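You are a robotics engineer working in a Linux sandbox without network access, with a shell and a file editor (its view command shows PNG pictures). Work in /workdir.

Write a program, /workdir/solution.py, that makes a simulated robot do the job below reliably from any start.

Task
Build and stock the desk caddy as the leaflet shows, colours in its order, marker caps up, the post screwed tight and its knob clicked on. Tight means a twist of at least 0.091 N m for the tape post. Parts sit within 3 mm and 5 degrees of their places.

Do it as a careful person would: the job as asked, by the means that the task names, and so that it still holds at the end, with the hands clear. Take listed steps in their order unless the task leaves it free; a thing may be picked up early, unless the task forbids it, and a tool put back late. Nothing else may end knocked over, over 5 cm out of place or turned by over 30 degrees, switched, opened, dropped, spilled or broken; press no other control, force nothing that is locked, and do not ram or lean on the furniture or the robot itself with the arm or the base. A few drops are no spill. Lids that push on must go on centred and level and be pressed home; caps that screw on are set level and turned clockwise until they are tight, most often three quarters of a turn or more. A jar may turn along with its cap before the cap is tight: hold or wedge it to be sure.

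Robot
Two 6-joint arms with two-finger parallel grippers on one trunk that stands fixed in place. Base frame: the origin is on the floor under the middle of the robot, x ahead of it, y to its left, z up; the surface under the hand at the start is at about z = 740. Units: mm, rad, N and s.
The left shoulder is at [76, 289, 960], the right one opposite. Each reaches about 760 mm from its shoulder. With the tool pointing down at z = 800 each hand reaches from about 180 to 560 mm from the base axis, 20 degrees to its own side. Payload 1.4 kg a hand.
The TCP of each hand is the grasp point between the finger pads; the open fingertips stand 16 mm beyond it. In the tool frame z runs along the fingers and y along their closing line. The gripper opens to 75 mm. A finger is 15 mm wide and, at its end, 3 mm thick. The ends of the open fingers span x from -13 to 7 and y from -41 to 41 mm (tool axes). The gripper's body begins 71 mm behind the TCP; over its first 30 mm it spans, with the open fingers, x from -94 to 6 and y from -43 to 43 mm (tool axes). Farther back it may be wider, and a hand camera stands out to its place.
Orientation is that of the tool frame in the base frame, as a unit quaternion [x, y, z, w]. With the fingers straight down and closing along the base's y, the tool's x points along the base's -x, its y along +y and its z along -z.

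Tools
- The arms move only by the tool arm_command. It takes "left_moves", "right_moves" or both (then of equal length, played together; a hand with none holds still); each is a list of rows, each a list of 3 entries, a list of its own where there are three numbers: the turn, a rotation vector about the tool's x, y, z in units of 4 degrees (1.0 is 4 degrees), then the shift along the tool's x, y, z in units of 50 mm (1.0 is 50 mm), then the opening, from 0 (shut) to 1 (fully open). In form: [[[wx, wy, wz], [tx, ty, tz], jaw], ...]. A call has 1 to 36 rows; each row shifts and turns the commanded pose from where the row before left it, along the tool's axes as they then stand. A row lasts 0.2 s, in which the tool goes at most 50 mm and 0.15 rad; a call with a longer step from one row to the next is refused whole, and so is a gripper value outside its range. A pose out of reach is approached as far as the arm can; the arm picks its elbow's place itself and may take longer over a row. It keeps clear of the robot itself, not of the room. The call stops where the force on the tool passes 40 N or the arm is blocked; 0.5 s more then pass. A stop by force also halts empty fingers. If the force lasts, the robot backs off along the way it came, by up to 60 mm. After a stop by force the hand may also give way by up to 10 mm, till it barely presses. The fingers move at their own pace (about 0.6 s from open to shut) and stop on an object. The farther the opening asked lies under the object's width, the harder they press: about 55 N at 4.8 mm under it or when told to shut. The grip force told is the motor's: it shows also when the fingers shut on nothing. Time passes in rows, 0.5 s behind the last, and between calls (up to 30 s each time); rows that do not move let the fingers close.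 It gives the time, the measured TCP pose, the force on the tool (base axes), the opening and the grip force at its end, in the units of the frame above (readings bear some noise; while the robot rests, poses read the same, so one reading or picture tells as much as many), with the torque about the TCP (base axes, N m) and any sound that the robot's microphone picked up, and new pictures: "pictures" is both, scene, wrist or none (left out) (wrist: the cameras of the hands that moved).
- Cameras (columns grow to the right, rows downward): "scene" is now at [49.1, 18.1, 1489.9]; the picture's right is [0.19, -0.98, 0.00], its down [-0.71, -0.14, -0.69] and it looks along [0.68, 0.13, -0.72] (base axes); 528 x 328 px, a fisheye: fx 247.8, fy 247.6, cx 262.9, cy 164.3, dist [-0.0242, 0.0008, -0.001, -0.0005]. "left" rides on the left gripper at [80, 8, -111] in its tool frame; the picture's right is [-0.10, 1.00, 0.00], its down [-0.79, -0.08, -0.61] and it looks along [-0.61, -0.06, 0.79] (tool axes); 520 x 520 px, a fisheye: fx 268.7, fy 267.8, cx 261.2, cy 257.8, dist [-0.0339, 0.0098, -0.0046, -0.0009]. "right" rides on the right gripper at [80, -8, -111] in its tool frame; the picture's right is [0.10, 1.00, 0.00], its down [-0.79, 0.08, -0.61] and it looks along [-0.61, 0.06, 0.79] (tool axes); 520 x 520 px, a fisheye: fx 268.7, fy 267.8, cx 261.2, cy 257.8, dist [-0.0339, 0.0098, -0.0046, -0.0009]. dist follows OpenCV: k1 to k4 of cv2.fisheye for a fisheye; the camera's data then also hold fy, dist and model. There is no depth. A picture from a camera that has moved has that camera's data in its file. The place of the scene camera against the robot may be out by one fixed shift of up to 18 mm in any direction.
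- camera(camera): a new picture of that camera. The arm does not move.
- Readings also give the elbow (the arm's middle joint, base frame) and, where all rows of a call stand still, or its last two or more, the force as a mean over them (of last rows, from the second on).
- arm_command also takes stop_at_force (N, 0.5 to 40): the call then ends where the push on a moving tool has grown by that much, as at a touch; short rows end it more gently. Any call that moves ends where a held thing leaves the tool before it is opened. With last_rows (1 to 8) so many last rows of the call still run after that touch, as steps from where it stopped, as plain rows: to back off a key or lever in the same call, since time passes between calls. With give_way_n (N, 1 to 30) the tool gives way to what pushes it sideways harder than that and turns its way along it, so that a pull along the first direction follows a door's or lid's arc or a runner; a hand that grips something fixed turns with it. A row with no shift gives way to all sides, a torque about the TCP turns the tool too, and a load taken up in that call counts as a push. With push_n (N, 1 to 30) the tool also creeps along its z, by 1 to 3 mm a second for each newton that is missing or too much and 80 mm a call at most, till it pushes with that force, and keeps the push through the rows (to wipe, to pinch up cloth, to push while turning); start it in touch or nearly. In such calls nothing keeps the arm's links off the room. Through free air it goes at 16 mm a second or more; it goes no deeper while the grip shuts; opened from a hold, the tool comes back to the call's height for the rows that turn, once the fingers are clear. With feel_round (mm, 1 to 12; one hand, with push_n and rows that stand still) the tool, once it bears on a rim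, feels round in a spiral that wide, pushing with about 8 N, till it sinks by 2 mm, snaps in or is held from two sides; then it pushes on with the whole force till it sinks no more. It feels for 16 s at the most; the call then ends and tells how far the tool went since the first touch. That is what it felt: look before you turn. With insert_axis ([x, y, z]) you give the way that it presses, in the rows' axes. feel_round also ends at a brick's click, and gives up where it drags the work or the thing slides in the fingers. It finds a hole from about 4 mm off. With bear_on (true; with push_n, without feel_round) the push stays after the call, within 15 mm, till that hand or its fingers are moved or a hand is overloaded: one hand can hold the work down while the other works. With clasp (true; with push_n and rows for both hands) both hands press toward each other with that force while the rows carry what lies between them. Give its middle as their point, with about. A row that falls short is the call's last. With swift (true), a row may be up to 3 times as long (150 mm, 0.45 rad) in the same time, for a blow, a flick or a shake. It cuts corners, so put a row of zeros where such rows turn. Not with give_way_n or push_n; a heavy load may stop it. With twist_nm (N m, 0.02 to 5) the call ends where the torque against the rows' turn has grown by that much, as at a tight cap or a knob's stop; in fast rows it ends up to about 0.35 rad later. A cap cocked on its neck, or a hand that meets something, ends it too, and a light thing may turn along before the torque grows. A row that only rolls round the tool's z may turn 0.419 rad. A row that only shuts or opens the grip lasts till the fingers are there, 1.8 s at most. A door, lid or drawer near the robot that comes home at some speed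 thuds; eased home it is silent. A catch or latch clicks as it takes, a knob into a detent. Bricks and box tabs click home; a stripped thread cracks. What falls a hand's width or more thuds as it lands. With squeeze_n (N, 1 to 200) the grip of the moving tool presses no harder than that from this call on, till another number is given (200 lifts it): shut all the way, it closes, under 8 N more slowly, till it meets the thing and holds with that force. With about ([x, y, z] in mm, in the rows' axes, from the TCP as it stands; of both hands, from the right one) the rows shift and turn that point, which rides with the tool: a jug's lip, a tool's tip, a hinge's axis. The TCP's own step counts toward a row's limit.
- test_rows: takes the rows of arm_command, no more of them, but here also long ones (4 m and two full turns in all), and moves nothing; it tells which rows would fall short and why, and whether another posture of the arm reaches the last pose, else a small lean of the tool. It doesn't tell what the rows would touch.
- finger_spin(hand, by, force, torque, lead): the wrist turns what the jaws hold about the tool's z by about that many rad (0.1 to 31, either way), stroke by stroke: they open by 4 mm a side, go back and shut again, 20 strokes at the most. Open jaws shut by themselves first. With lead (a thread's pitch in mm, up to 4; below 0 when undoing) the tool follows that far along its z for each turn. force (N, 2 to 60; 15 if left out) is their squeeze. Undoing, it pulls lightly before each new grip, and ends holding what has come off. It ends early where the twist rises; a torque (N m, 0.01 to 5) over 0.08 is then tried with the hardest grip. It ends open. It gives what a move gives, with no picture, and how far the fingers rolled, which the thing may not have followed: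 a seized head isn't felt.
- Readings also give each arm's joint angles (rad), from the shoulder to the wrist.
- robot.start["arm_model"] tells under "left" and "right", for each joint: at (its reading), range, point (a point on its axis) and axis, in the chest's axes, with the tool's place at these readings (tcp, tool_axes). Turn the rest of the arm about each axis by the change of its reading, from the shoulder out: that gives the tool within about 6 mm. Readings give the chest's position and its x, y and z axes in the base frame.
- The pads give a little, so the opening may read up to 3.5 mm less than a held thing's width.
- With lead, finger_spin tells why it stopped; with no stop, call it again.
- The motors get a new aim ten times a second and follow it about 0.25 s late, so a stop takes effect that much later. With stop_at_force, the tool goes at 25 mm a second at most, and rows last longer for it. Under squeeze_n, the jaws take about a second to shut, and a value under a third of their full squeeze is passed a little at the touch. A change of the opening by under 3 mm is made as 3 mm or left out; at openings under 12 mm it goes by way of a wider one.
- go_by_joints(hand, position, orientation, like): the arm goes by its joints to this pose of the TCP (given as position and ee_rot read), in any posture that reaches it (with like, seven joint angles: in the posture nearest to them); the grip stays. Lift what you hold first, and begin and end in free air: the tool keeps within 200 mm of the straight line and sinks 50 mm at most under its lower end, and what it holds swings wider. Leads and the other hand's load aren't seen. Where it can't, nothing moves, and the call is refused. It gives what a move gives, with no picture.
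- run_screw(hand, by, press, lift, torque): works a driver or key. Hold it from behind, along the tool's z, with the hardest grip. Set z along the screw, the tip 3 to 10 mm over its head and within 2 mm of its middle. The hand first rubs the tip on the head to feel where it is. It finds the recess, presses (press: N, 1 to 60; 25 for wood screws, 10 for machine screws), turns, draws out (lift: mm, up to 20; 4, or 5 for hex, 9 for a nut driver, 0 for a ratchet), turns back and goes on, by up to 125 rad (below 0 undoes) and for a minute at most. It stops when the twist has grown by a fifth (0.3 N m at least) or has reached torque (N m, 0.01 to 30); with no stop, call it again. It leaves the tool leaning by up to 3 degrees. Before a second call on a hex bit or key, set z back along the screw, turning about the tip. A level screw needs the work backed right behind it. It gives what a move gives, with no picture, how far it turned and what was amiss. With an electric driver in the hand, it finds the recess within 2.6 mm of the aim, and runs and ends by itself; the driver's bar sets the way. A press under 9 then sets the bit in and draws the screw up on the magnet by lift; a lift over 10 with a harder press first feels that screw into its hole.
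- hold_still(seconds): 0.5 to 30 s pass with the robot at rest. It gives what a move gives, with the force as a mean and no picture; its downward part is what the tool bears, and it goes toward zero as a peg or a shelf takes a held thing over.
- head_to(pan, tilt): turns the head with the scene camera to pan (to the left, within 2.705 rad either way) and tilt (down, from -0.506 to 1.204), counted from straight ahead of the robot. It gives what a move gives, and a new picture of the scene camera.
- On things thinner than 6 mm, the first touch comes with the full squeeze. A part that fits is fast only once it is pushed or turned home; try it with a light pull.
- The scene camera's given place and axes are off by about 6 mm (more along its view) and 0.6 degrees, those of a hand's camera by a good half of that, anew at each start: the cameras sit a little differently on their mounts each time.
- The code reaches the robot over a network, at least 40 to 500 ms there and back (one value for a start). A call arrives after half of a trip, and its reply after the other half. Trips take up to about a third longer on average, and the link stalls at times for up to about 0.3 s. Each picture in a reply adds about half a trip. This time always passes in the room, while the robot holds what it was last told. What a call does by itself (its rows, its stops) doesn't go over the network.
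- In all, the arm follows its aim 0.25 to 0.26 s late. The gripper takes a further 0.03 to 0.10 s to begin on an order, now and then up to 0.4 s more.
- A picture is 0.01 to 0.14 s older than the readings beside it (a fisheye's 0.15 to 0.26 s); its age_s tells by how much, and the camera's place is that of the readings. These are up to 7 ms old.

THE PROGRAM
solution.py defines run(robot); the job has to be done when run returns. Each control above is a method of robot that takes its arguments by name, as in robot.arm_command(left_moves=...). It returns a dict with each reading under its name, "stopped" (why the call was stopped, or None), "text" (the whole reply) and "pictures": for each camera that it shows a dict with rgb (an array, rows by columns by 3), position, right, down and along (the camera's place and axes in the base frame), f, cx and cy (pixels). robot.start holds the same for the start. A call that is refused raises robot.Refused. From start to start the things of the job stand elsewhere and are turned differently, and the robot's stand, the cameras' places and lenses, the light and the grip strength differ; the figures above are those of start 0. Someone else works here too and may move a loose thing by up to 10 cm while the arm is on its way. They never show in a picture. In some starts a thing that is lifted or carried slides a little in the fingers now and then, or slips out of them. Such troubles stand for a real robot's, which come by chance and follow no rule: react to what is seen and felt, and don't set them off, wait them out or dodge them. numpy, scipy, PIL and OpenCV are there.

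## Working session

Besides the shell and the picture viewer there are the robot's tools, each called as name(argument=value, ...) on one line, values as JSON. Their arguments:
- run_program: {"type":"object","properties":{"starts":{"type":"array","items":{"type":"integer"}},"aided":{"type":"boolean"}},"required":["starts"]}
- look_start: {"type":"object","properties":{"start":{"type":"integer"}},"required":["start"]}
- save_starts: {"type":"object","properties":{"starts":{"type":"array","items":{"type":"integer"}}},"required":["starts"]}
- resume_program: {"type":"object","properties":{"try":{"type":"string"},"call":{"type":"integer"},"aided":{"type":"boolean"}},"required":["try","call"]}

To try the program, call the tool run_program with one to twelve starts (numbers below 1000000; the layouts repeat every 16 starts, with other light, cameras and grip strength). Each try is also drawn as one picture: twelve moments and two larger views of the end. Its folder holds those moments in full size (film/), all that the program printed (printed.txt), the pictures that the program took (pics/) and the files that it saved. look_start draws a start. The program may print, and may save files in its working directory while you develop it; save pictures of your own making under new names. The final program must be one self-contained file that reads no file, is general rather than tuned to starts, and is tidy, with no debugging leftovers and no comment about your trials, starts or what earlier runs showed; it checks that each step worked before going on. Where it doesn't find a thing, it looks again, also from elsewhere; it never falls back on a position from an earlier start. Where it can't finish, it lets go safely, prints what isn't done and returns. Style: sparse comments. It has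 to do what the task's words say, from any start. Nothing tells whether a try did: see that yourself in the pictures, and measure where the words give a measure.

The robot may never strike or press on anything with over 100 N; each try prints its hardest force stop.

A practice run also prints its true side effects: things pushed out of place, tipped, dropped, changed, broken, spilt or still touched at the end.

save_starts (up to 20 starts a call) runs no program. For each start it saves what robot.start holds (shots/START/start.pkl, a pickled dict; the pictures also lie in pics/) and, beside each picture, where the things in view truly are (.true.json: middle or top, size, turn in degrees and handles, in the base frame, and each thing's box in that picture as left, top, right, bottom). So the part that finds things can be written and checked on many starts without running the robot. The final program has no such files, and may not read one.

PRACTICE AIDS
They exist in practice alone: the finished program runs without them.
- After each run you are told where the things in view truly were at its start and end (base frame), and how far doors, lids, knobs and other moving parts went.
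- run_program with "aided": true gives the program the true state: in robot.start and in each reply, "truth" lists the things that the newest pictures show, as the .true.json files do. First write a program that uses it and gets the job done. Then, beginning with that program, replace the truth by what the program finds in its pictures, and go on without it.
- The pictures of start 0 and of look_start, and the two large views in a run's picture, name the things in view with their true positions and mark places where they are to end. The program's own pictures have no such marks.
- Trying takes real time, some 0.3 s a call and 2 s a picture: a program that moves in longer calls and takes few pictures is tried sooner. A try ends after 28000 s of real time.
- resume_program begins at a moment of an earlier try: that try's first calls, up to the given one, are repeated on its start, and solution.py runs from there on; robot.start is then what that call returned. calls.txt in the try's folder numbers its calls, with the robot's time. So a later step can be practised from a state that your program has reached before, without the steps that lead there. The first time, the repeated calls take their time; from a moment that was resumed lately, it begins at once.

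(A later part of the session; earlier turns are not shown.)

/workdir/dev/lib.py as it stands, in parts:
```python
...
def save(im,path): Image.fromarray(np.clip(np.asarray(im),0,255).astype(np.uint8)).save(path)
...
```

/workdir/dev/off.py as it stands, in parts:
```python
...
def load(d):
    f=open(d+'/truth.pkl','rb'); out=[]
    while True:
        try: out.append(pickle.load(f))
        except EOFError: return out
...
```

View /workdir/runs/063_start474/film.png

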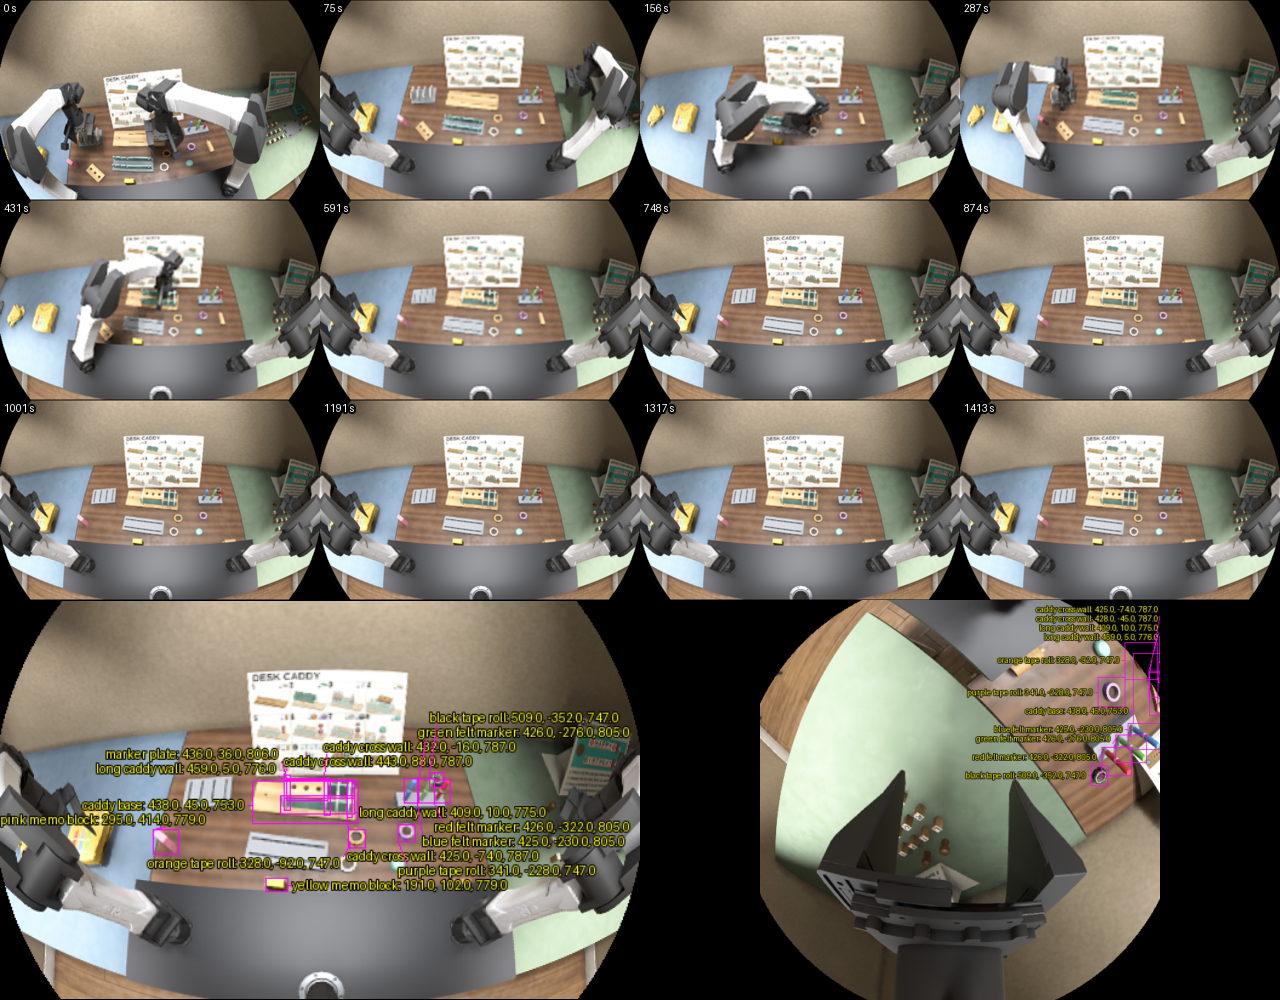

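```bash
cd /workdir; cat dev/src/l_job.py; cat dev/harness.sh
```

```text
# ---------------------------------------------------------------- the job

PLATE_X, PLATE_Z = GROOVE_X + (SLOTS[2] + SLOTS[3]) / 2, GROOVE_FLOOR + WALL_TOP - 6.3
POST_Z, THREAD = BASE_TOP - POST_FOOT, 4.3
Step = namedtuple("Step", "kind colour site insert slide", defaults=[0.0])
ATTEMPTS, FELT_HOME = 13, ("long wall", "knob")


class Job(Handler):
    def __init__(self, robot):
        super().__init__(robot)
        self.steps, self.placed = [], {}
        self.screwed, self.home = 0.0, set()

    def run(self):
        try:
            self.prepare()
            checkpoint(self, 0)  #D
            self.build()
        except (Trouble, self.robot.Refused) as trouble:
            print("Giving up:", trouble)
        self.stand_clear()
        undone = [" ".join(filter(None, step[1::-1])) for i, step in enumerate(self.steps) if i not in self.placed]
        print("Not done: " + (", ".join(undone) or "everything") if undone or not self.steps else "The caddy is built and stocked.")

    def prepare(self):
        if self.steps: return  #D
        self.steps = self.list_steps(self.insist(self.read_leaflet, self.insist(self.survey)))

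    def build(self):
        for _ in range(3):
            for i in range(len(self.steps)):
                if i not in self.placed:
                    self.insist(self.take_step, i)
                    checkpoint(self, i + 1)  #D
            self.insist(self.check_caddy)
            if len(self.placed) == len(self.steps):
                return

    def insist(self, task, *arguments):
        self.forget_mishaps()
        for self.attempt in range(ATTEMPTS):
            try:
                if self.attempt:
                    self.recover()
                return task(*arguments)
            except Trouble as trouble:
                note("TROUBLE", trouble)  #D
                self.note_mishap()
                if self.attempt == ATTEMPTS - 1:
                    raise

    def stand_clear(self):
        def clear(arm):
            self.recover()
            if arm.held:
                self.let_go(arm, self.attempt < 2)
            self.step_aside(arm)
        for arm in self.arms:
            try:
                self.insist(clear, arm)
            except (Trouble, self.robot.Refused) as trouble:
                print(f"The {arm.name} hand is not clear:", trouble)

    def take_step(self, i):
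        step = self.steps[i]
        things = [thing for thing in self.things(step.kind, step.colour) if thing not in self.placed.values()]
        for arm in self.arms:
            if arm.held:
                with suppress(Trouble):
                    self.second_look(arm)
            if arm.held and self.attempt == 8:
                self.lay_down(arm)
        if not any(arm.held for arm in self.arms):
            self.keep_track()
        for thing in [self.base] + [t.root() for t in things] + things:
            if not thing.known:
                self.find_again(thing, [step.site] * (thing in things))
        there = [thing for thing in things if thing.parent is self.base and step.site.holds(thing, 3 + LEEWAY.get(step.kind, 0))]
        thing = there[0] if there and (step.kind not in FELT_HOME or there[0] in self.home) else self.install(step, things)
        if step.kind == "post":
            self.screw_tight(thing)
        self.placed[i] = thing

    def install(self, step, things):
        """Puts one of some like things in place; one that has left its rack goes first, as it may be in the way."""
        racks = [site.parent for site in self.berths.get(step.kind, [])]
        things = [thing for thing in things if thing.parent not in racks] or things
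        arm, site = self.fetch(things, step.site.raised(step.slide), afresh=self.attempt % 3 == 2)
        thing = arm.held
        self.home.discard(thing)
        step.insert(arm, site)
        self.home.add(thing)
        site = site.raised(-step.slide)
        self.tell_ends(thing, [self.release(arm, site)])
        if not site.holds(thing, 3 + LEEWAY.get(thing.kind, 0)):
            raise Trouble(f"the {thing} does not sit right")
        return thing

    def check_caddy(self):
        """Looks at the caddy from several sides; what even a closer look doesn't bear out counts as not placed."""
        votes = {i: set() for i in self.placed}
        for arm, tool in self.views(self.base.centre() + 40 * Z, 3):
            self.travel(arm, tool)
            self.sight(arm, self.base, loose(3, 0, 0, 2))
            for i, thing in self.placed.items():
                votes[i].add(vote(thing))
            note("final", *[f"{thing.kind[:4]}:{thing.match.edges:.2f}/{thing.match.share:.2f}/{vote(thing)}" for thing in self.placed.values() if thing.match])  #D
        note("OFFSETS", *[apply(inverse(self.steps[i].site.axes()), t.centre())[:2] for i, t in self.placed.items()])  #D
        note("doubts", [str(self.placed[i]) for i in votes if sum(votes[i]) < 0])  #D
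        for i in votes:
            if sum(votes[i]) < 0 and not self.still_seated(self.placed[i]):
                del self.placed[i]
        note("errors", *[np.array(self.steps[i].site.error(thing)) for i, thing in self.placed.items()])  #D

    def corner_first(self, arm, site):
        """Sets one corner of a long wall into its groove, slides it to the end and lets the rest follow."""
        end = -np.sign(apply(inverse(arm.held.local), arm.camera.local[:3, 3])[0])
        depth, corner = site.top, 93.5 * end * X

        def cornered(inward, aside, height, tilt):
            return shifted(turned(np.eye(4), end * tilt * DEG * Y, corner), (-end * inward, aside, height))
        self.approach(arm, site, cornered(5, 0, depth + OVER, 3.5))
        # The camera sees the wall edge-on and tells its height poorly, so the corner feels for the base beside the groove.
        aside = -9 * np.sign(site.local[1, 3])
        self.guide(arm, site, [cornered(5, aside * t, depth + OVER, 3.5) for t in (0.4, 0.8, 1)]
                   + [cornered(5, aside, depth + height, 3.5) for height in np.linspace(OVER, -7, 10)])
        error = (apply(site.offset(arm.held), corner) - corner)[2] - depth
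        note("  touch", error, arm.force)  #D
        arm.held.local = shifted(arm.held.local, -error * arm.pose()[2, :3])
        self.guide(arm, site, [cornered(5, aside * t, depth + height, 3.5) for t, height in ((1, 0), (1, 3), (0.6, 3), (0.3, 3), (0.1, 3), (0, 2.5))])
        self.enter(arm, site, depth, "y", cornered(5, 0, 0, 3.5), corner)
        self.guide(arm, site, [cornered(inward, 0, -0.5, 3.5) for inward in np.linspace(4, -3.5, 7)]
                   + [cornered(-3.5 + 2.5 * t, 0.8 * np.sin(8 * np.pi * t), -3 * t, 3.5 * (1 - t)) for t in np.linspace(0, 1, 25)])
        self.report(arm, site, "level")  #D
        # A late touch may only mean that the wall has turned between the pads.
        if site.offset(arm.held)[2, 3] > 2 + np.clip(-error - 1.5, 0, 2):
            raise Trouble("the long wall is not down in its groove")
        self.check_seat(arm, site)

    def straight_in(self, arm, site):
        self.lower(arm, site)
        self.check_seat(arm, site)

    def stand_in(self, arm, site):
        """For a thing with play in its place: pressing it down would push it aside."""
        self.lower(arm, site, -2)
        self.check_seat(arm, site)

    def let_slide(self, arm, site):
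        """For a roll whose seat lies too deep for the fingers: it slides the last bit down the post."""
        self.lower(arm, site, 2)
        self.line(arm, site.pose() @ inverse(arm.held.local), free=False)

    def drop_in(self, arm, site):
        """For a thing that slides the last bit and has play in its place: it is centred first, against the joints' friction."""
        self.lower(arm, site, 0)
        aim = np.zeros(3)
        for tolerance in np.linspace(0.5, 1.2, 8):
            aside = site.offset(arm.held)[:3, 3] * (1, 1, 0)
            if norm(aside) < tolerance:
                break
            aim -= 0.4 * aside / max(norm(aside), 1)
            self.guide(arm, site, [frame(aim)])
            self.report(arm, site, "centred")  #D

    def click_on(self, arm, site):
        self.sounds = ""
        self.lower(arm, site, -2)
        q = arm.angles()
        for newtons in range(6, 48, 4):
            pressed = self.follow(arm, [q, q], False, newtons)
            self.report(arm, site, f"press {newtons}")  #D
            if "snap" in self.sounds or "click" in self.sounds:
                return
            if not pressed:
                break
        raise Trouble("the knob has not clicked")

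    def stroke(self, arm, post, grasp, tools, piece, newtons, limit):
        """Grips the post, turns it till the twist passes a limit, lets go and turns back; gives the twists on the way."""
        foot, twists = post.pose()[:3, 3], []
        self.sync(arm)
        self.settle(arm, shifted(tools[0], foot))
        self.shut_on(arm, post, grasp)
        foot = np.append(foot[:2], (arm.pose() @ inverse(grasp.tool))[2, 3])
        self.trace(arm, shifted(tools[[0, 0]], foot), False, newtons)
        for i in range(1, len(tools), piece):
            self.trace(arm, shifted(tools[i:i + piece], foot), False, newtons)
            twists.append(arm.torque[2])
            aside = (apply(arm.pose(), PAD) - foot) * (1, 1, 0)
            if twists[-1] > limit or norm(aside) > 6:
                break
        note("  twists", np.array(twists) * 100, "aside", aside, "force", arm.force)  #D
        self.screwed -= rotvec(tools[:i + piece][-1, :3, :3] @ tools[0, :3, :3].T)[2]
        self.relax(arm)
        self.set_jaw(arm, grasp.opening)
        self.trace(arm, shifted(tools[:i + piece][::-1], foot + aside))
        post.loosen(loose(0.1, 0.7, 0.1, 0))
        self.base.loosen(loose(0, 0, 0, 5), foot)
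        self.sight(arm, self.base, loose(3, 0, 0, 1))
        return twists

    def screw_tight(self, post):
        """Turns the post till two strokes running meet a firm twist. Pressing down keeps the base from turning along."""
        arm, grasp, tools = best_arc(self.arms, post)
        note("arc", arm.name, "lean", np.degrees(np.arccos(-grasp.tool[2, 2])), len(tools))  #D
        arm.jaw = grasp.opening
        self.travel(arm, shifted(tools[0], post.pose()[:3, 3] + 32 * Z))
        self.sight(arm, self.base, loose(2, 0, 0, 1))
        free, firm = [0.08] * 3, 0
        for _ in range(60):
            limit = np.median(free) + 0.22
            before = yaw_of(self.base.pose())  #D
            twists = self.stroke(arm, post, grasp, tools, *((1, 15) if self.screwed > 600 * DEG else (3, 4)), limit)
            note("  post", post.local[:3, 3], "base", self.base.pose()[:3, 3], "dragged", wrap(before - yaw_of(self.base.pose())) / DEG, "screwed", self.screwed / DEG)  #D
            free += twists[:-3]
            firm = firm + 1 if twists[-1] > limit and (not firm or len(twists) < 4) else 0
            if firm == 2 and self.screwed > 270 * DEG:
                return self.line(arm, shifted(arm.pose(), 40 * Z), 8)
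            if firm == 2:
                while self.screwed > -90 * DEG:
                    self.stroke(arm, post, grasp, tools[::-1], len(tools), 2, np.inf)
                self.screwed = 0.0
                raise Trouble("the post was cocked")
        raise Trouble("the post does not get tight")

    def list_steps(self, order):
        def at(x, y, z, *entries, yaw=0.0):
            return Site(self.base, flat(x, y, z, yaw), entries)
        far_first = sorted((GROOVE_Y, -GROOVE_Y), key=lambda y: -apply(self.base.pose(), y * Y)[0])
        steps = [Step("long wall", None, at(GROOVE_X, y, GROOVE_FLOOR, (BASE_TOP - GROOVE_FLOOR, "y")), self.corner_first) for y in far_first]
        steps += [Step("cross wall", None, at(GROOVE_X + x, 0, BASE_TOP, (50.8, "x"), (25.6, "y"), yaw=np.pi / 2), self.straight_in) for x in SLOTS]
        steps.append(Step("plate", None, at(PLATE_X, 0, PLATE_Z, (21.3, "x"), (6.3, "y")), self.straight_in))
        steps.append(Step("post", None, at(STUD_X, 0, POST_Z + THREAD, (10, "xy")), self.straight_in))
        for i, colour in enumerate(order["roll"]):
            z = BASE_TOP + i * ROLL_HEIGHT
            steps.append(Step("roll", colour, at(STUD_X, 0, z, (POST_Z + POST_LENGTH - z, "xy")), *[(self.straight_in,), (self.let_slide, ROLL_HEIGHT)][i == 0]))
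        steps.append(Step("knob", None, at(STUD_X, 0, POST_Z + POST_LENGTH, (10.5, "xy")), self.click_on))
        for colour, a, b in zip(order["memo"], SLOTS, SLOTS[1:]):
            steps.append(Step("memo", colour, at(GROOVE_X + (a + b) / 2, 0, BASE_TOP, (65.8, "x"), (50.8, "y")), self.drop_in, 16.0))
        return steps + [Step("marker", colour, at(PLATE_X + x, 0, BASE_TOP, (60.5, "xy")), self.stand_in) for colour, x in zip(order["marker"], HOLES)]
cat > /workdir/solution.py <<EOT
import sys; sys.path.insert(0,'/workdir/dev')
from lib import *
def run(robot):
    job,first=begin(robot${1:+,'$1'}); job.run()
EOT
```

```bash
cd /workdir; sed -n 195,250p runs/063_start474/calls.txt | tr '\n' ';'; ls runs/063_start474/pics/*.png | sed 's/.*\///' | tr '\n' ' '; python - <<E
from PIL import Image
import glob
fs=sorted(glob.glob('runs/063_start474/film/*.png'))
ims=[Image.open(fs[i]) for i in (3,4,5,6)]
w,h=ims[0].size; print(w,h)
W=Image.new('RGB',(2*w,2*h))
for i,m in enumerate(ims): W.paste(m,(w*(i%2),h*(i//2)))
W.save('tmp/a.png')
E
```

```text
195 511.2 s arm_command;196 513.6 s arm_command;197 516.4 s arm_command;198 518.9 s arm_command;199 520.1 s arm_command;200 521.7 s go_by_joints;201 528.3 s arm_command;202 529.4 s arm_command;203 532.1 s arm_command;204 533.2 s arm_command;205 535.1 s arm_command;206 539.6 s arm_command;207 541.1 s arm_command;208 545.7 s arm_command;209 550.6 s arm_command;210 551.9 s arm_command;211 553.0 s arm_command;212 554.7 s arm_command;213 556.2 s arm_command;214 558.9 s arm_command;215 560.0 s arm_command;216 560.9 s camera;217 585.4 s go_by_joints;218 591.2 s arm_command;219 592.3 s go_by_joints;220 596.6 s arm_command;221 597.8 s arm_command;222 600.3 s arm_command;223 601.6 s arm_command;224 604.1 s arm_command;225 605.6 s arm_command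;226 608.1 s arm_command;227 609.3 s arm_command;228 611.0 s go_by_joints;229 615.4 s arm_command;230 616.5 s arm_command;231 619.2 s arm_command;232 620.3 s arm_command;233 622.4 s arm_command;234 623.9 s arm_command;235 625.0 s arm_command;236 626.8 s arm_command;237 629.5 s arm_command;238 630.7 s arm_command;239 634.2 s go_by_joints;240 639.6 s arm_command;241 640.7 s go_by_joints;242 649.5 s arm_command;243 653.0 s arm_command;244 654.2 s arm_command;245 655.9 s arm_command;246 659.2 s arm_command;247 659.6 s camera;248 661.1 s go_by_joints;249 669.5 s arm_command;250 672.1 s arm_command;000_left.png 000_right.png 000_scene.png 006_scene.png 010_left.png 014_left.png 018_left.png 022_left.png 029_right.png 033_right.png 037_right.png 041_right.png 045_scene.png 049_left.png 051_left.png 057_left.png 063_left.png 065_left.png 073_left.png 078_left.png 079_scene.png 082_left.png 085_left.png 089_left.png 095_left.png 097_left.png 104_left.png 109_left.png 110_scene.png 113_left.png 115_left.png 120_left.png 123_left.png 126_left.png 134_left.png 138_left.png 139_scene.png 142_left.png 144_left.png 149_left.png 152_left.png 154_left.png 161_left.png 165_left.png 166_scene.png 169_left.png 171_left.png 175_left.png 179_left.png 181_left.png 188_left.png 192_left.png 193_scene.png 196_left.png 198_left.png 203_left.png 207_left.png 209_left.png 216_left.png 221_left.png 222_scene.png 225_left.png 227_left.png 231_left.png 235_left.png 237_left.png 244_left.png 249_left.png 250_scene.png 256_right.png 258_right.png 262_right.png 265_right.png 267_right.png 274_right.png 280_left.png 284_scene.png 290_right.png 295_right.png 299_right.png 302_scene.png 303_scene.png 307_left.png 310_left.png 313_left.png 316_scene.png 317_scene.png 321_left.png 324_left.png 327_left.png 330_scene.png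 331_scene.png 335_left.png 338_left.png 341_left.png 344_scene.png 345_scene.png 349_left.png 352_left.png 355_left.png 358_scene.png 359_scene.png 363_left.png 366_left.png 369_left.png 372_scene.png 373_scene.png 377_left.png 380_left.png 383_left.png 386_scene.png 387_scene.png 391_left.png 394_left.png 397_left.png 400_scene.png 401_scene.png 405_left.png 408_left.png 411_left.png 414_scene.png 415_scene.png 419_left.png 422_left.png 425_left.png 428_scene.png 429_scene.png 433_left.png 436_left.png 439_left.png 442_scene.png 443_scene.png 447_left.png 450_left.png 453_left.png 456_scene.png 640 400
```

View /workdir/tmp/a.png

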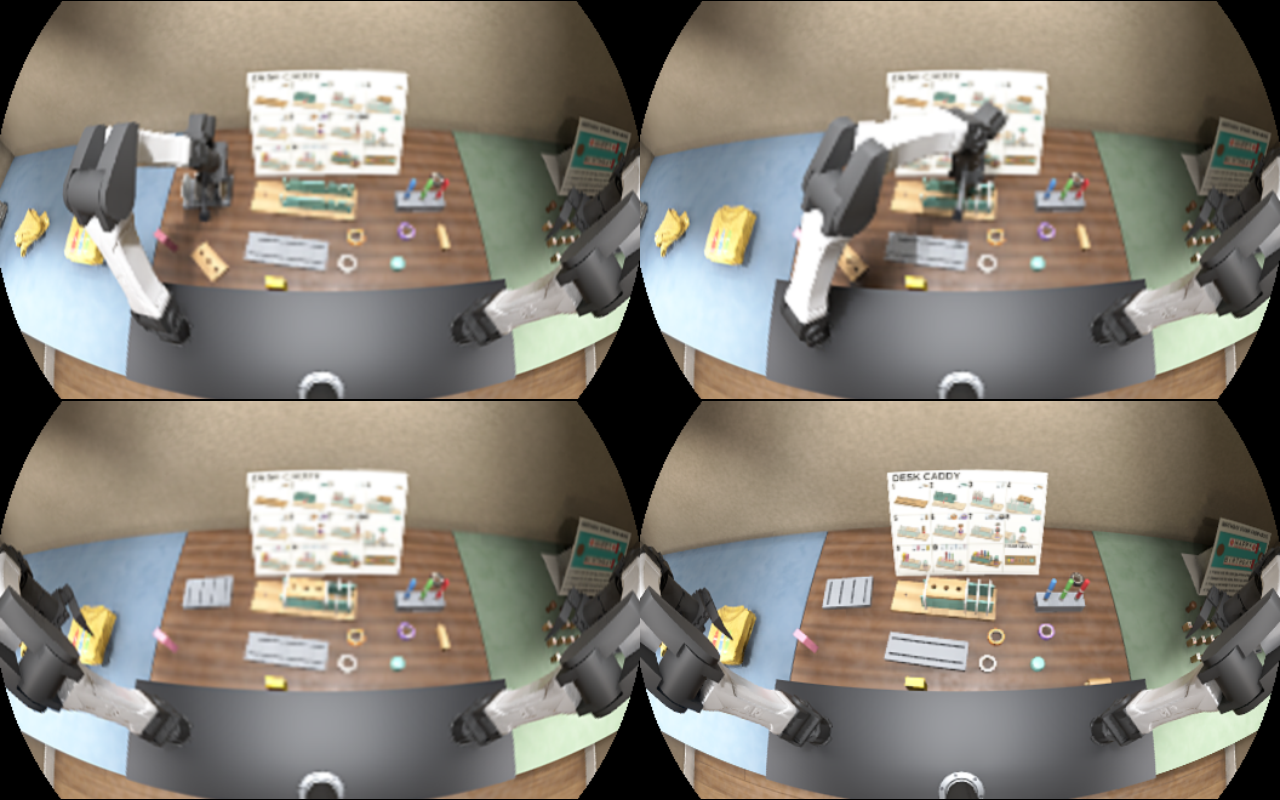

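```bash
cd /workdir; wc dev/src/*; cat dev/src/k_handler.py
```

```text
   272   1243   9425 dev/src/a_geom.py
   178   1374   9463 dev/src/b_parts.py
    66    550   3231 dev/src/c_kin.py
   132    947   7013 dev/src/d_picture.py
   299   1820  15528 dev/src/e_world.py
   149    944   7750 dev/src/f_arm.py
   243   1829  16040 dev/src/g_search.py
   308   2508  18881 dev/src/h_plan.py
   152    743   6866 dev/src/i_rig.py
   241   1371  12464 dev/src/j_lookout.py
   339   2243  19950 dev/src/k_handler.py
   242   1427  12783 dev/src/l_job.py
  2621  16999 139394 total
# ---------------------------------------------------------------- taking, carrying and setting down

SQUEEZE = {"long wall": 200, "cross wall": 200, "plate": 30, "post": 200, "knob": 200, "roll": 15, "memo": 15, "marker": 40}
SPARE, LEEWAY, OVER, HOVER = 12.0, {"memo": 2, "marker": 2, "post": 4}, 4.0, 14.0
WAYS, ROCKING = {"x": np.array([1, 0.35, 0]), "y": np.array([0.35, 1, 0]), "xy": np.array([1, 1, 0])}, {"plate": 4 * DEG}
GRIP_PLAY = np.array([1, 0.15, 1, 0.25 * DEG, 1.5 * DEG, 0.25 * DEG])
SLIDING = GRIP_PLAY * (1, 0, 1, 0, 1, 0)
Plan = namedtuple("Plan", "score grasp arm thing stopover takes", defaults=[None, None])


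def circling(radii):
    return np.resize(spokes(8), (len(radii), 3)) * radii[:, None]


class Handler(Lookout):
    def lift_of(self, thing):
        """How far a thing has to be lifted to be free."""
        P = Obstacles(self.arms[0], [thing], other_arm=False).points
        around = cKDTree(apply(thing.pose(), thing.shape.skin)[:, :2]).query(P[:, :2], distance_upper_bound=3)[0] < 3
        return 28 + np.clip(P[around, 2].max(initial=0) - thing.lowest(), 0, 80)

    def source(self, arm, thing):
        return Station(arm, thing, thing.pose(), self.lift_of(thing))

    def target(self, arm, thing, site, wary=True):
        return Station(arm, thing, site.pose(), site.top + OVER + HOVER, SPARE, wary)

    def on_free_spots(self, thing, poses):
        """Some poses of a thing, moved to handy spots on the table where they have room, the best first."""
        others = Obstacles(self.arms[0], thing.family(), other_arm=False).points
        others = cKDTree(others[others[:, 2] < TABLE + 100, :2])
        spots = np.clip(grid(np.arange(270, 520, 15), np.arange(-440, 441, 20)), *self.table)
        room = others.query(spots)[0] - thing.shape.radius
        inside = np.minimum(spots - self.table[0], self.table[1] - spots).min(1)
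        merit = np.minimum(room, 70) + np.minimum(inside, 30) - 0.2 * np.abs(np.min([norm(spots - shoulder(side)[:2]) for side in (1, -1)], 0) - 320)
        merit[room < 20 - 0.4 * thing.shape.radius] = -np.inf
        for _ in range(8):
            if merit.max() > -np.inf:
                spot = spots[np.argmax(merit)]
                merit[norm(spots - spot) < 90] = -np.inf
                for pose in poses:
                    pose = shifted(pose, np.append(spot - apply(pose, thing.shape.centre)[:2], 0))
                    if others.query(apply(pose, thing.shape.skin)[:, :2])[0].min() > 20:
                        yield pose

    def stopovers(self, thing):
        """Free places where a thing can stand to be taken anew."""
        if thing.kind in RACKS:
            others = cKDTree(np.concatenate([apply(t.pose(), t.shape.skin) for t in self.world.things if t.kind in RACKS and t is not thing]))
            return [site for site in self.berths[thing.kind] if others.query(apply(site.pose(), thing.shape.skin))[0].min() > 10]
        poses = [turn @ rest for rest, turns in USUAL_RESTS[thing.kind] for turn in SPINS[:max(round(turns[-1] / (15 * DEG)), 1):3]]
        return [Site(None, pose) for pose in self.on_free_spots(thing, poses)]

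    def plans(self, things, site):
        """Ways to get one of some like things to a site, the plainest first: in one go, by a stopover, from hand to hand."""
        kind, loaded = things[0].kind, [arm for arm in self.arms if arm.held in things]
        targets = {arm: self.target(arm, things[0], site) for arm in self.arms}
        sources = [self.source(arm, thing) for arm, thing in product(self.arms, () if loaded else things)]
        direct = [Plan(*best_grasp([source, targets[source.arm]], GRASPS[kind]), source.arm, source.thing) for source in sources]
        yield [plan for plan in direct if plan.score > 0.6]
        ends = {arm: target.priced(GRASPS[kind]) for arm, target in targets.items()}
        least = 0.6 + max((plan.score for plan in direct), default=-np.inf)
        for grasps in (GRASPS[kind], GRASPS[kind] + AWKWARD[kind]):
            starts = [(arm, arm.held, [self.hold_of(arm)]) for arm in loaded] + [(s.arm, s.thing, s.priced(grasps)) for s in sources]
            yield [plan for start in starts for plan in self.detours(*start, site, ends, least)]
            yield direct
        yield self.handovers(starts, ends)
        ways_on = [s for s in self.stopovers(things[0])[:12] if self.onward(things[0], s, ends) > -np.inf]
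        yield self.handovers(starts, {arm: sum((self.target(arm, things[0], s).priced(GRASPS[kind]) for s in ways_on), []) for arm in self.arms})
        if loaded:
            yield self.handovers(starts, dict.fromkeys(self.arms, IN_PASSING.get(kind, [])))

    def handovers(self, starts, takes):
        meetings = [(arm, thing, best_meeting(arm, thing, grasps, self.other(arm), takes[self.other(arm)])) for arm, thing, grasps in starts]
        return [Plan(meeting.score, meeting.given, arm, thing, None, takes[self.other(arm)]) for arm, thing, meeting in meetings if meeting]

    @staticmethod
    def onward(thing, stopover, ends, beat=-np.inf):
        """How well a thing can be taken from a stopover with one of the grasps that suit its site."""
        return max(best_grasp([Station(arm, thing, stopover.pose(), 28 + stopover.top)], grasps, beat)[0] for arm, grasps in ends.items())

    def plan(self, things, site):
        for plans in self.plans(things, site):
            if any(plan.grasp for plan in plans):
                return max(plans, key=lambda plan: plan.score)
        things[0].known = any(arm.held is things[0] for arm in self.arms)
        self.forget_mishaps()
        raise Trouble(f"no hand can bring the {things[0]}")

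    def detours(self, arm, thing, grasps, site, ends, least):
        """Ever better plans that lead to a stopover from where the thing can go on with some least score."""
        best, hope = -np.inf, max((1 - grasp.cost for takes in ends.values() for grasp in takes), default=-np.inf)
        stopovers = self.stopovers(thing) if grasps and hope > least else []
        ways = [norm(s.pose()[:2, 3] - [thing.pose()[:2, 3], site.pose()[:2, 3]]).sum() / 600 for s in stopovers]
        for way, stopover in sorted(zip(ways, stopovers), key=lambda pair: pair[0]):
            score, grasp = best_grasp([self.target(arm, thing, stopover)], grasps, max(least - 1.2, best + way - hope))
            onward = self.onward(thing, stopover, ends, max(least, best + way - score)) if grasp else -np.inf
            if onward > least and score + onward - way > best:
                best = score + onward - way
                yield Plan(best, grasp, arm, thing, stopover)

    def hold_of(self, arm):
        return arm.grasp._replace(tool=inverse(arm.held.local), slack=3.5, cost=0.0)

    def fetch(self, things, site, afresh):
        """Gets one of some like things into a hand so that it can go to a site; gives the hand, and the site turned to suit it."""
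        for attempt in range(6):
            for arm in self.arms:
                reach = arm.held in things and (attempt or not afresh) and self.target(arm, arm.held, site, not attempt).reach(self.hold_of(arm))
                if reach:
                    return arm, site.turned(reach.symmetry)
            _, grasp, arm, thing, stopover, takes = plan = self.plan(things, site)
            note("plan", thing, arm.name, plan.score, "lean", np.degrees(np.arccos(-grasp.tool[2, 2])), grasp.tool[:3, 3], stopover and stopover.pose()[:3, 3], "HANDOVER" * bool(takes))  #D
            if not arm.held:
                self.pick(arm, thing, grasp)
            if takes:
                self.hand_over(arm, takes)
            reach = stopover and self.target(arm, thing, stopover, False).reach(self.hold_of(arm))
            if reach:
                self.lower(arm, stopover.turned(reach.symmetry))
                self.release(arm, stopover.turned(reach.symmetry))
        raise Trouble(f"the {things[0]} can't be had the right way")

    def hand_over(self, giver, grasps):
        """Passes a thing to the other hand, which takes it with one of some grasps."""
        thing, taker = giver.held, self.other(giver)
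        meeting = best_meeting(giver, thing, [self.hold_of(giver)], taker, grasps)
        if not meeting:
            raise Trouble(f"the {thing} can't be passed on")
        self.travel(giver, meeting.pose @ inverse(thing.local))
        self.loosen_grip(giver, 2)
        self.watch_load(giver, self.look(giver))
        thing.local, taker.jaw = thing.local @ meeting.symmetry, meeting.taken.opening
        tool = thing.pose() @ meeting.taken.tool
        self.travel(taker, tool @ frame(-BACK_OFF * Z), alone=False)
        self.grab(taker, thing, meeting.taken, -tool[:3, 2], 0.2)
        giver.held = None
        self.set_jaw(giver, giver.grasp.opening)
        self.line(giver, giver.pose() @ frame(-BACK_OFF * Z), 8)
        self.loosen_grip(taker, 3)
        self.watch_load(taker, self.look(taker))
        note("  taken", thing.match, "width", taker.width, twist(thing.local @ meeting.taken.tool) / loose(1, 1, 1, 1))  #D

    def sight(self, arm, thing, spread):
        """Checks in a new picture where a thing is."""
        root = thing.root()
        root.loosen(spread)
        picture = self.look(arm)
        for body, wider in ((root, loose(10, 1, 0, 8)), (thing, loose(2, 2, 4, 2)))[:1 + (thing.kind in GRASPS)]:
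            if not seen(thing):
                self.world.seek(picture, body, wider)
        note("  sight", thing, thing.match)  #D
        if not seen(thing):
            lost = thing if seen(root) else root
            lost.known = root.parent is not None
            raise Trouble(f"the {lost} is not where it was")
        return picture

    def watch_load(self, arm, picture):
        """Finds a held thing anew if it has slid in the fingers."""
        thing, before = arm.held, arm.held.local
        for scale in (3, 10):
            if thing.match and not thing.match.fits:
                self.world.seek(picture, thing, scale * SLIDING + 2 * GRIP_PLAY, PAD, 0.85)
                note("  seek load", scale, thing.match, twist(thing.local @ inverse(before)) / loose(1, 1, 1, 1))  #D
        slide = twist(thing.local @ inverse(before))
        if norm(slide[:3]) > 5 or norm(slide[3:]) > 6 * DEG:
            raise Trouble(f"the {thing} has slid in the fingers")

    def second_look(self, arm):
        """Shows a held thing to the other hand: a turn between the pads is seen far better from the side."""
        thing, before = arm.held, arm.held.local
        self.travel(arm, tool_pose(arm.side, *SHOWING))
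        for viewer, tool in self.views(thing.centre(), 1, arm.pose()[:3, 1]):
            viewer.jaw = FULL_OPENING
            self.travel(viewer, tool, alone=False)
            thing.loosen(4 * SLIDING, PAD)
            picture = self.look(viewer)
            if not seen(thing):
                self.world.seek(picture, thing, 12 * SLIDING, PAD)
            note("  second look", thing.match, twist(thing.local @ inverse(before)) / loose(1, 1, 1, 1))  #D

    def pick(self, arm, thing, grasp):
        lift, reach = self.lift_of(thing), self.source(arm, thing).reach(grasp)
        thing.local, arm.jaw = thing.local @ reach.symmetry, grasp.opening
        self.travel(arm, shifted(reach.tool, lift * Z))
        self.grab(arm, thing, grasp, Z, 1)
        self.line(arm, shifted(arm.pose(), lift * Z), 8)
        self.loosen_grip(arm, 4 if grasp.skew.any() else 1.5)
        self.watch_load(arm, self.look(arm))
        note("  held", thing.match, "width", arm.width, twist(thing.local @ grasp.tool) / loose(1, 1, 1, 1))  #D

    def grab(self, arm, thing, grasp, away, doubt):
        """Closes in on a thing by sight, against a direction, and grips it."""
        self.sight(arm, thing, doubt * loose(4, 0.5, 0, 3))
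        self.line(arm, shifted(thing.pose() @ before_shutting(grasp), 12 * away), 8)
        self.sight(arm, thing, loose(0.7, 0.3, 0, 0.3))
        self.settle(arm, thing.pose() @ before_shutting(grasp))
        note("  at grasp", twist(inverse(thing.pose() @ grasp.tool) @ arm.pose()) / loose(1, 1, 1, 1))  #D
        self.shut_on(arm, thing, grasp)
        local = inverse(arm.pose()) @ thing.pose() @ before_shutting(grasp) @ inverse(grasp.tool)
        pad = apply(local, apply(grasp.tool, PAD))
        local = shifted(turned(local, np.cross(local[:3, :3] @ grasp.tool[:3, 1], Y), pad), -pad[1] * Y)
        thing.root().loosen(loose(2, 0, 0, 1.5))
        thing.put(arm, local, np.zeros(6))
        arm.held, arm.grasp = thing, grasp

    def shut_on(self, arm, thing, grasp):
        self.set_jaw(arm, 0, SQUEEZE[thing.kind])
        note("  width", arm.width, "grip", arm.grip)  #D
        if not -4.2 < arm.width - grasp.width < 2.5:
            self.set_jaw(arm, grasp.opening)
            thing.known = thing.root().parent is not None
            raise Trouble(f"the {thing} is not in the grip")

    def loosen_grip(self, arm, scale):
        """Allows for a held thing having slid and turned between the pads."""
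        arm.held.loosen(scale * GRIP_PLAY, PAD)

    def guide(self, arm, site, offsets):
        """Moves the held thing through poses that are given as offsets from its site."""
        if not self.trace(arm, site.off_by(np.array(offsets)) @ inverse(arm.held.local), free=False):
            raise Trouble(f"the {arm.held} has met something")

    def approach(self, arm, site, offset):
        """Brings the held thing to a pose over its site, by sight."""
        thing = arm.held
        self.travel(arm, site.off_by(shifted(offset, HOVER * Z)) @ inverse(thing.local))
        for scale in (1, 0.15):
            self.loosen_grip(arm, 2 * scale)
            self.watch_load(arm, self.sight(arm, site.parent, scale * loose(4, 1, 0.1, 3)) if site.parent else self.look(arm))
            note("  approach", thing.match, twist(inverse(offset) @ site.offset(arm.held)) / loose(1, 1, 1, 1), "grip", twist(thing.local @ arm.grasp.tool) / loose(1, 1, 1, 1))  #D
            self.line(arm, site.off_by(offset) @ inverse(thing.local), 6)
        note("  ready", twist(inverse(offset) @ site.offset(arm.held)) / loose(1, 1, 1, 1))  #D

    def report(self, arm, site, tag):  #D
        note("  " + tag, twist(site.offset(arm.held)) / loose(1, 1, 1, 1), "force", arm.force)  #D

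    def descend(self, arm, site, height):
        """Takes the held thing straight down to a height over its site, in stages, and wiggles it where it sticks."""
        now = site.offset(arm.held)[2, 3]
        for stage in np.array_split(np.append(np.arange(now - 4, height, -4), height), int(abs(now - height) / 22) + 1):
            wiggles = [circling(radius * np.sin(np.linspace(0.3, np.pi, 17))) + stage[-1] * Z for radius in (1.2, 2)]
            for offsets in [np.outer(stage, Z), *wiggles]:
                self.guide(arm, site, [frame(offset) for offset in offsets])
                note("  stage", stage[-1], site.offset(arm.held)[:3, 3], arm.force)  #D
                if site.offset(arm.held)[2, 3] < max(stage[-1], 0) + 5:
                    break
            else:
                raise Trouble(f"the {arm.held} is held up")

    def enter(self, arm, site, entry, way, stance=np.eye(4), point=np.zeros(3)):
        """Lowers a point of the held thing past a height, circling so that it finds its way; each try sets in at another spot."""
        def height():
            return (apply(site.offset(arm.held), point) - apply(stance, point))[2]
        swing, top = np.sin(np.linspace(0.3, np.pi, 17)), min(height(), entry + 2)
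        for k in range(14):
            if height() < entry - min(4, entry / 2):
                return
            offsets = WAYS[way] * (0.9 * np.sqrt(k) * spin(2, 2.4 * k) @ X + circling(min(1.3 + 0.2 * k, 2.6) * swing))
            tilts = -WAYS[way][[1, 0, 2]] * circling(ROCKING.get(arm.held.kind, 0) * (k > 0) * swing)
            poses = shifted(np.array([turned(stance, tilt, point) for tilt in tilts]), offsets + np.outer(np.linspace(top, entry - 8, 17), Z))
            self.guide(arm, site, np.r_[poses[[0, 0] * (k > 0)], poses])
            note("  entry", entry, apply(site.offset(arm.held), point) - apply(stance, point), arm.force)  #D
            top = max(height(), entry) + 2.5
        raise Trouble(f"the {arm.held} does not go in")

    def lower(self, arm, site, press=3.5):
        """Takes the held thing to a site and lowers it in."""
        self.approach(arm, site, frame((site.top + OVER) * Z))
        for entry, way in site.entries:
            if site.offset(arm.held)[2, 3] > entry + 7:
                self.descend(arm, site, entry + 2)
            self.enter(arm, site, entry, way)
        self.descend(arm, site, -press)
        self.report(arm, site, "down")  #D

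    def check_seat(self, arm, site):
        if site.parent:
            site.parent.loosen(loose(3, 0, 0, 1.5))
        self.loosen_grip(arm, 1.5)
        self.watch_load(arm, self.look(arm))
        self.report(arm, site, "seen")  #D
        if not site.holds(arm.held, 7, 5) or arm.held.match and not arm.held.match.fits and self.attempt < 4:
            raise Trouble(f"the {arm.held} does not sit right")

    def release(self, arm, site):
        """Lets a thing go at its site; gives a picture of it there."""
        thing = arm.held
        hanging = site.offset(thing)[2, 3] > 9
        if not hanging:
            self.relax(arm)
        self.report(arm, site, "relaxed")  #D
        arm.held = None
        thing.put(site.parent, site.local, loose(1, 1.5, 1, 1) if site.parent else loose(1, 0.15, 0.1, 1))
        thing.root().loosen(loose(2, 0, 0, 1))
        self.set_jaw(arm, min(FULL_OPENING, arm.grasp.width + SPARE))
        self.line(arm, shifted(arm.pose(), 40 * Z), 8)
        try:
            picture = self.sight(arm, thing, loose(0.5, 0, 0, 0.3))
        except Trouble:
            thing.known = False
            raise
        note("  released", twist(inverse(site.pose()) @ thing.pose()) / loose(1, 1, 1, 1))  #D
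        return picture

    def recover(self):
        """Takes the hands out of touch with whatever they were working on."""
        for arm in self.arms:
            if arm.pose()[2, 3] < TABLE + 210 and not self.is_aside(arm):
                self.relax(arm)
                if not arm.held and not arm.jaw:
                    self.set_jaw(arm, min(FULL_OPENING, arm.width + 15))
                low = arm.held.lowest() if arm.held else arm.pose()[2, 3] - 16
                tools = np.array([shifted(arm.pose(), h * Z) for h in np.arange(0, max(TABLE + 100 - low, 20), 6)])
                self.trace(arm, tools[:1 + np.cumprod(ease(arm, tools[1:])[0] > -0.15).sum()], free=False)

    def let_go(self, arm, neatly):
        """Sets a held thing down wherever there is room."""
        for site in self.stopovers(arm.held) if neatly else ():
            reach = self.target(arm, arm.held, site).reach(self.hold_of(arm))
            if reach:
                self.lower(arm, site.turned(reach.symmetry))
                return self.release(arm, site.turned(reach.symmetry))
        self.lay_down(arm)

    def lay_down(self, arm):
        """Lowers a held thing, turned as it is, to the table at a free spot."""
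        thing = arm.held
        for pose in self.on_free_spots(thing, SPINS[::3] @ shifted(thing.pose(), (TABLE + 2 - thing.lowest()) * Z)):
            tool = pose @ inverse(thing.local)
            eases, qs = ease(arm, np.array([tool, shifted(tool, 40 * Z)]))
            if eases.min() > 0 and Obstacles(arm, other_arm=False).gaps(qs, hand_solids(FULL_OPENING)).min() > 0:
                self.travel(arm, shifted(tool, 40 * Z))
                self.line(arm, tool, 6, free=False)
                arm.held, thing.parent, thing.local, thing.known = None, None, pose, False
                self.set_jaw(arm, FULL_OPENING)
                return self.line(arm, shifted(tool, 40 * Z), 8)
        raise Trouble(f"there is no place for the {thing}")
```

```bash
cd /workdir; python - <<E
from PIL import Image,ImageDraw
import glob,json
fs=['256_right','258_right','262_right','265_right','267_right','274_right','280_left','284_scene','290_right','295_right','299_right','307_left']
W=Image.new('RGB',(4*480,3*480))
for i,f in enumerate(fs):
    m=Image.open(f'runs/063_start474/pics/{f}.png'); m=m.resize((480,int(480*m.size[1]/m.size[0])))
    W.paste(m,(480*(i%4),480*(i//4))); ImageDraw.Draw(W).text((480*(i%4)+4,480*(i//4)+4),f+' '+str([round(v) for v in json.load(open(f'runs/063_start474/pics/{f}.json'))['position']]),fill='red')
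W.save('tmp/a.png')
E
```

```text
(no output)
```

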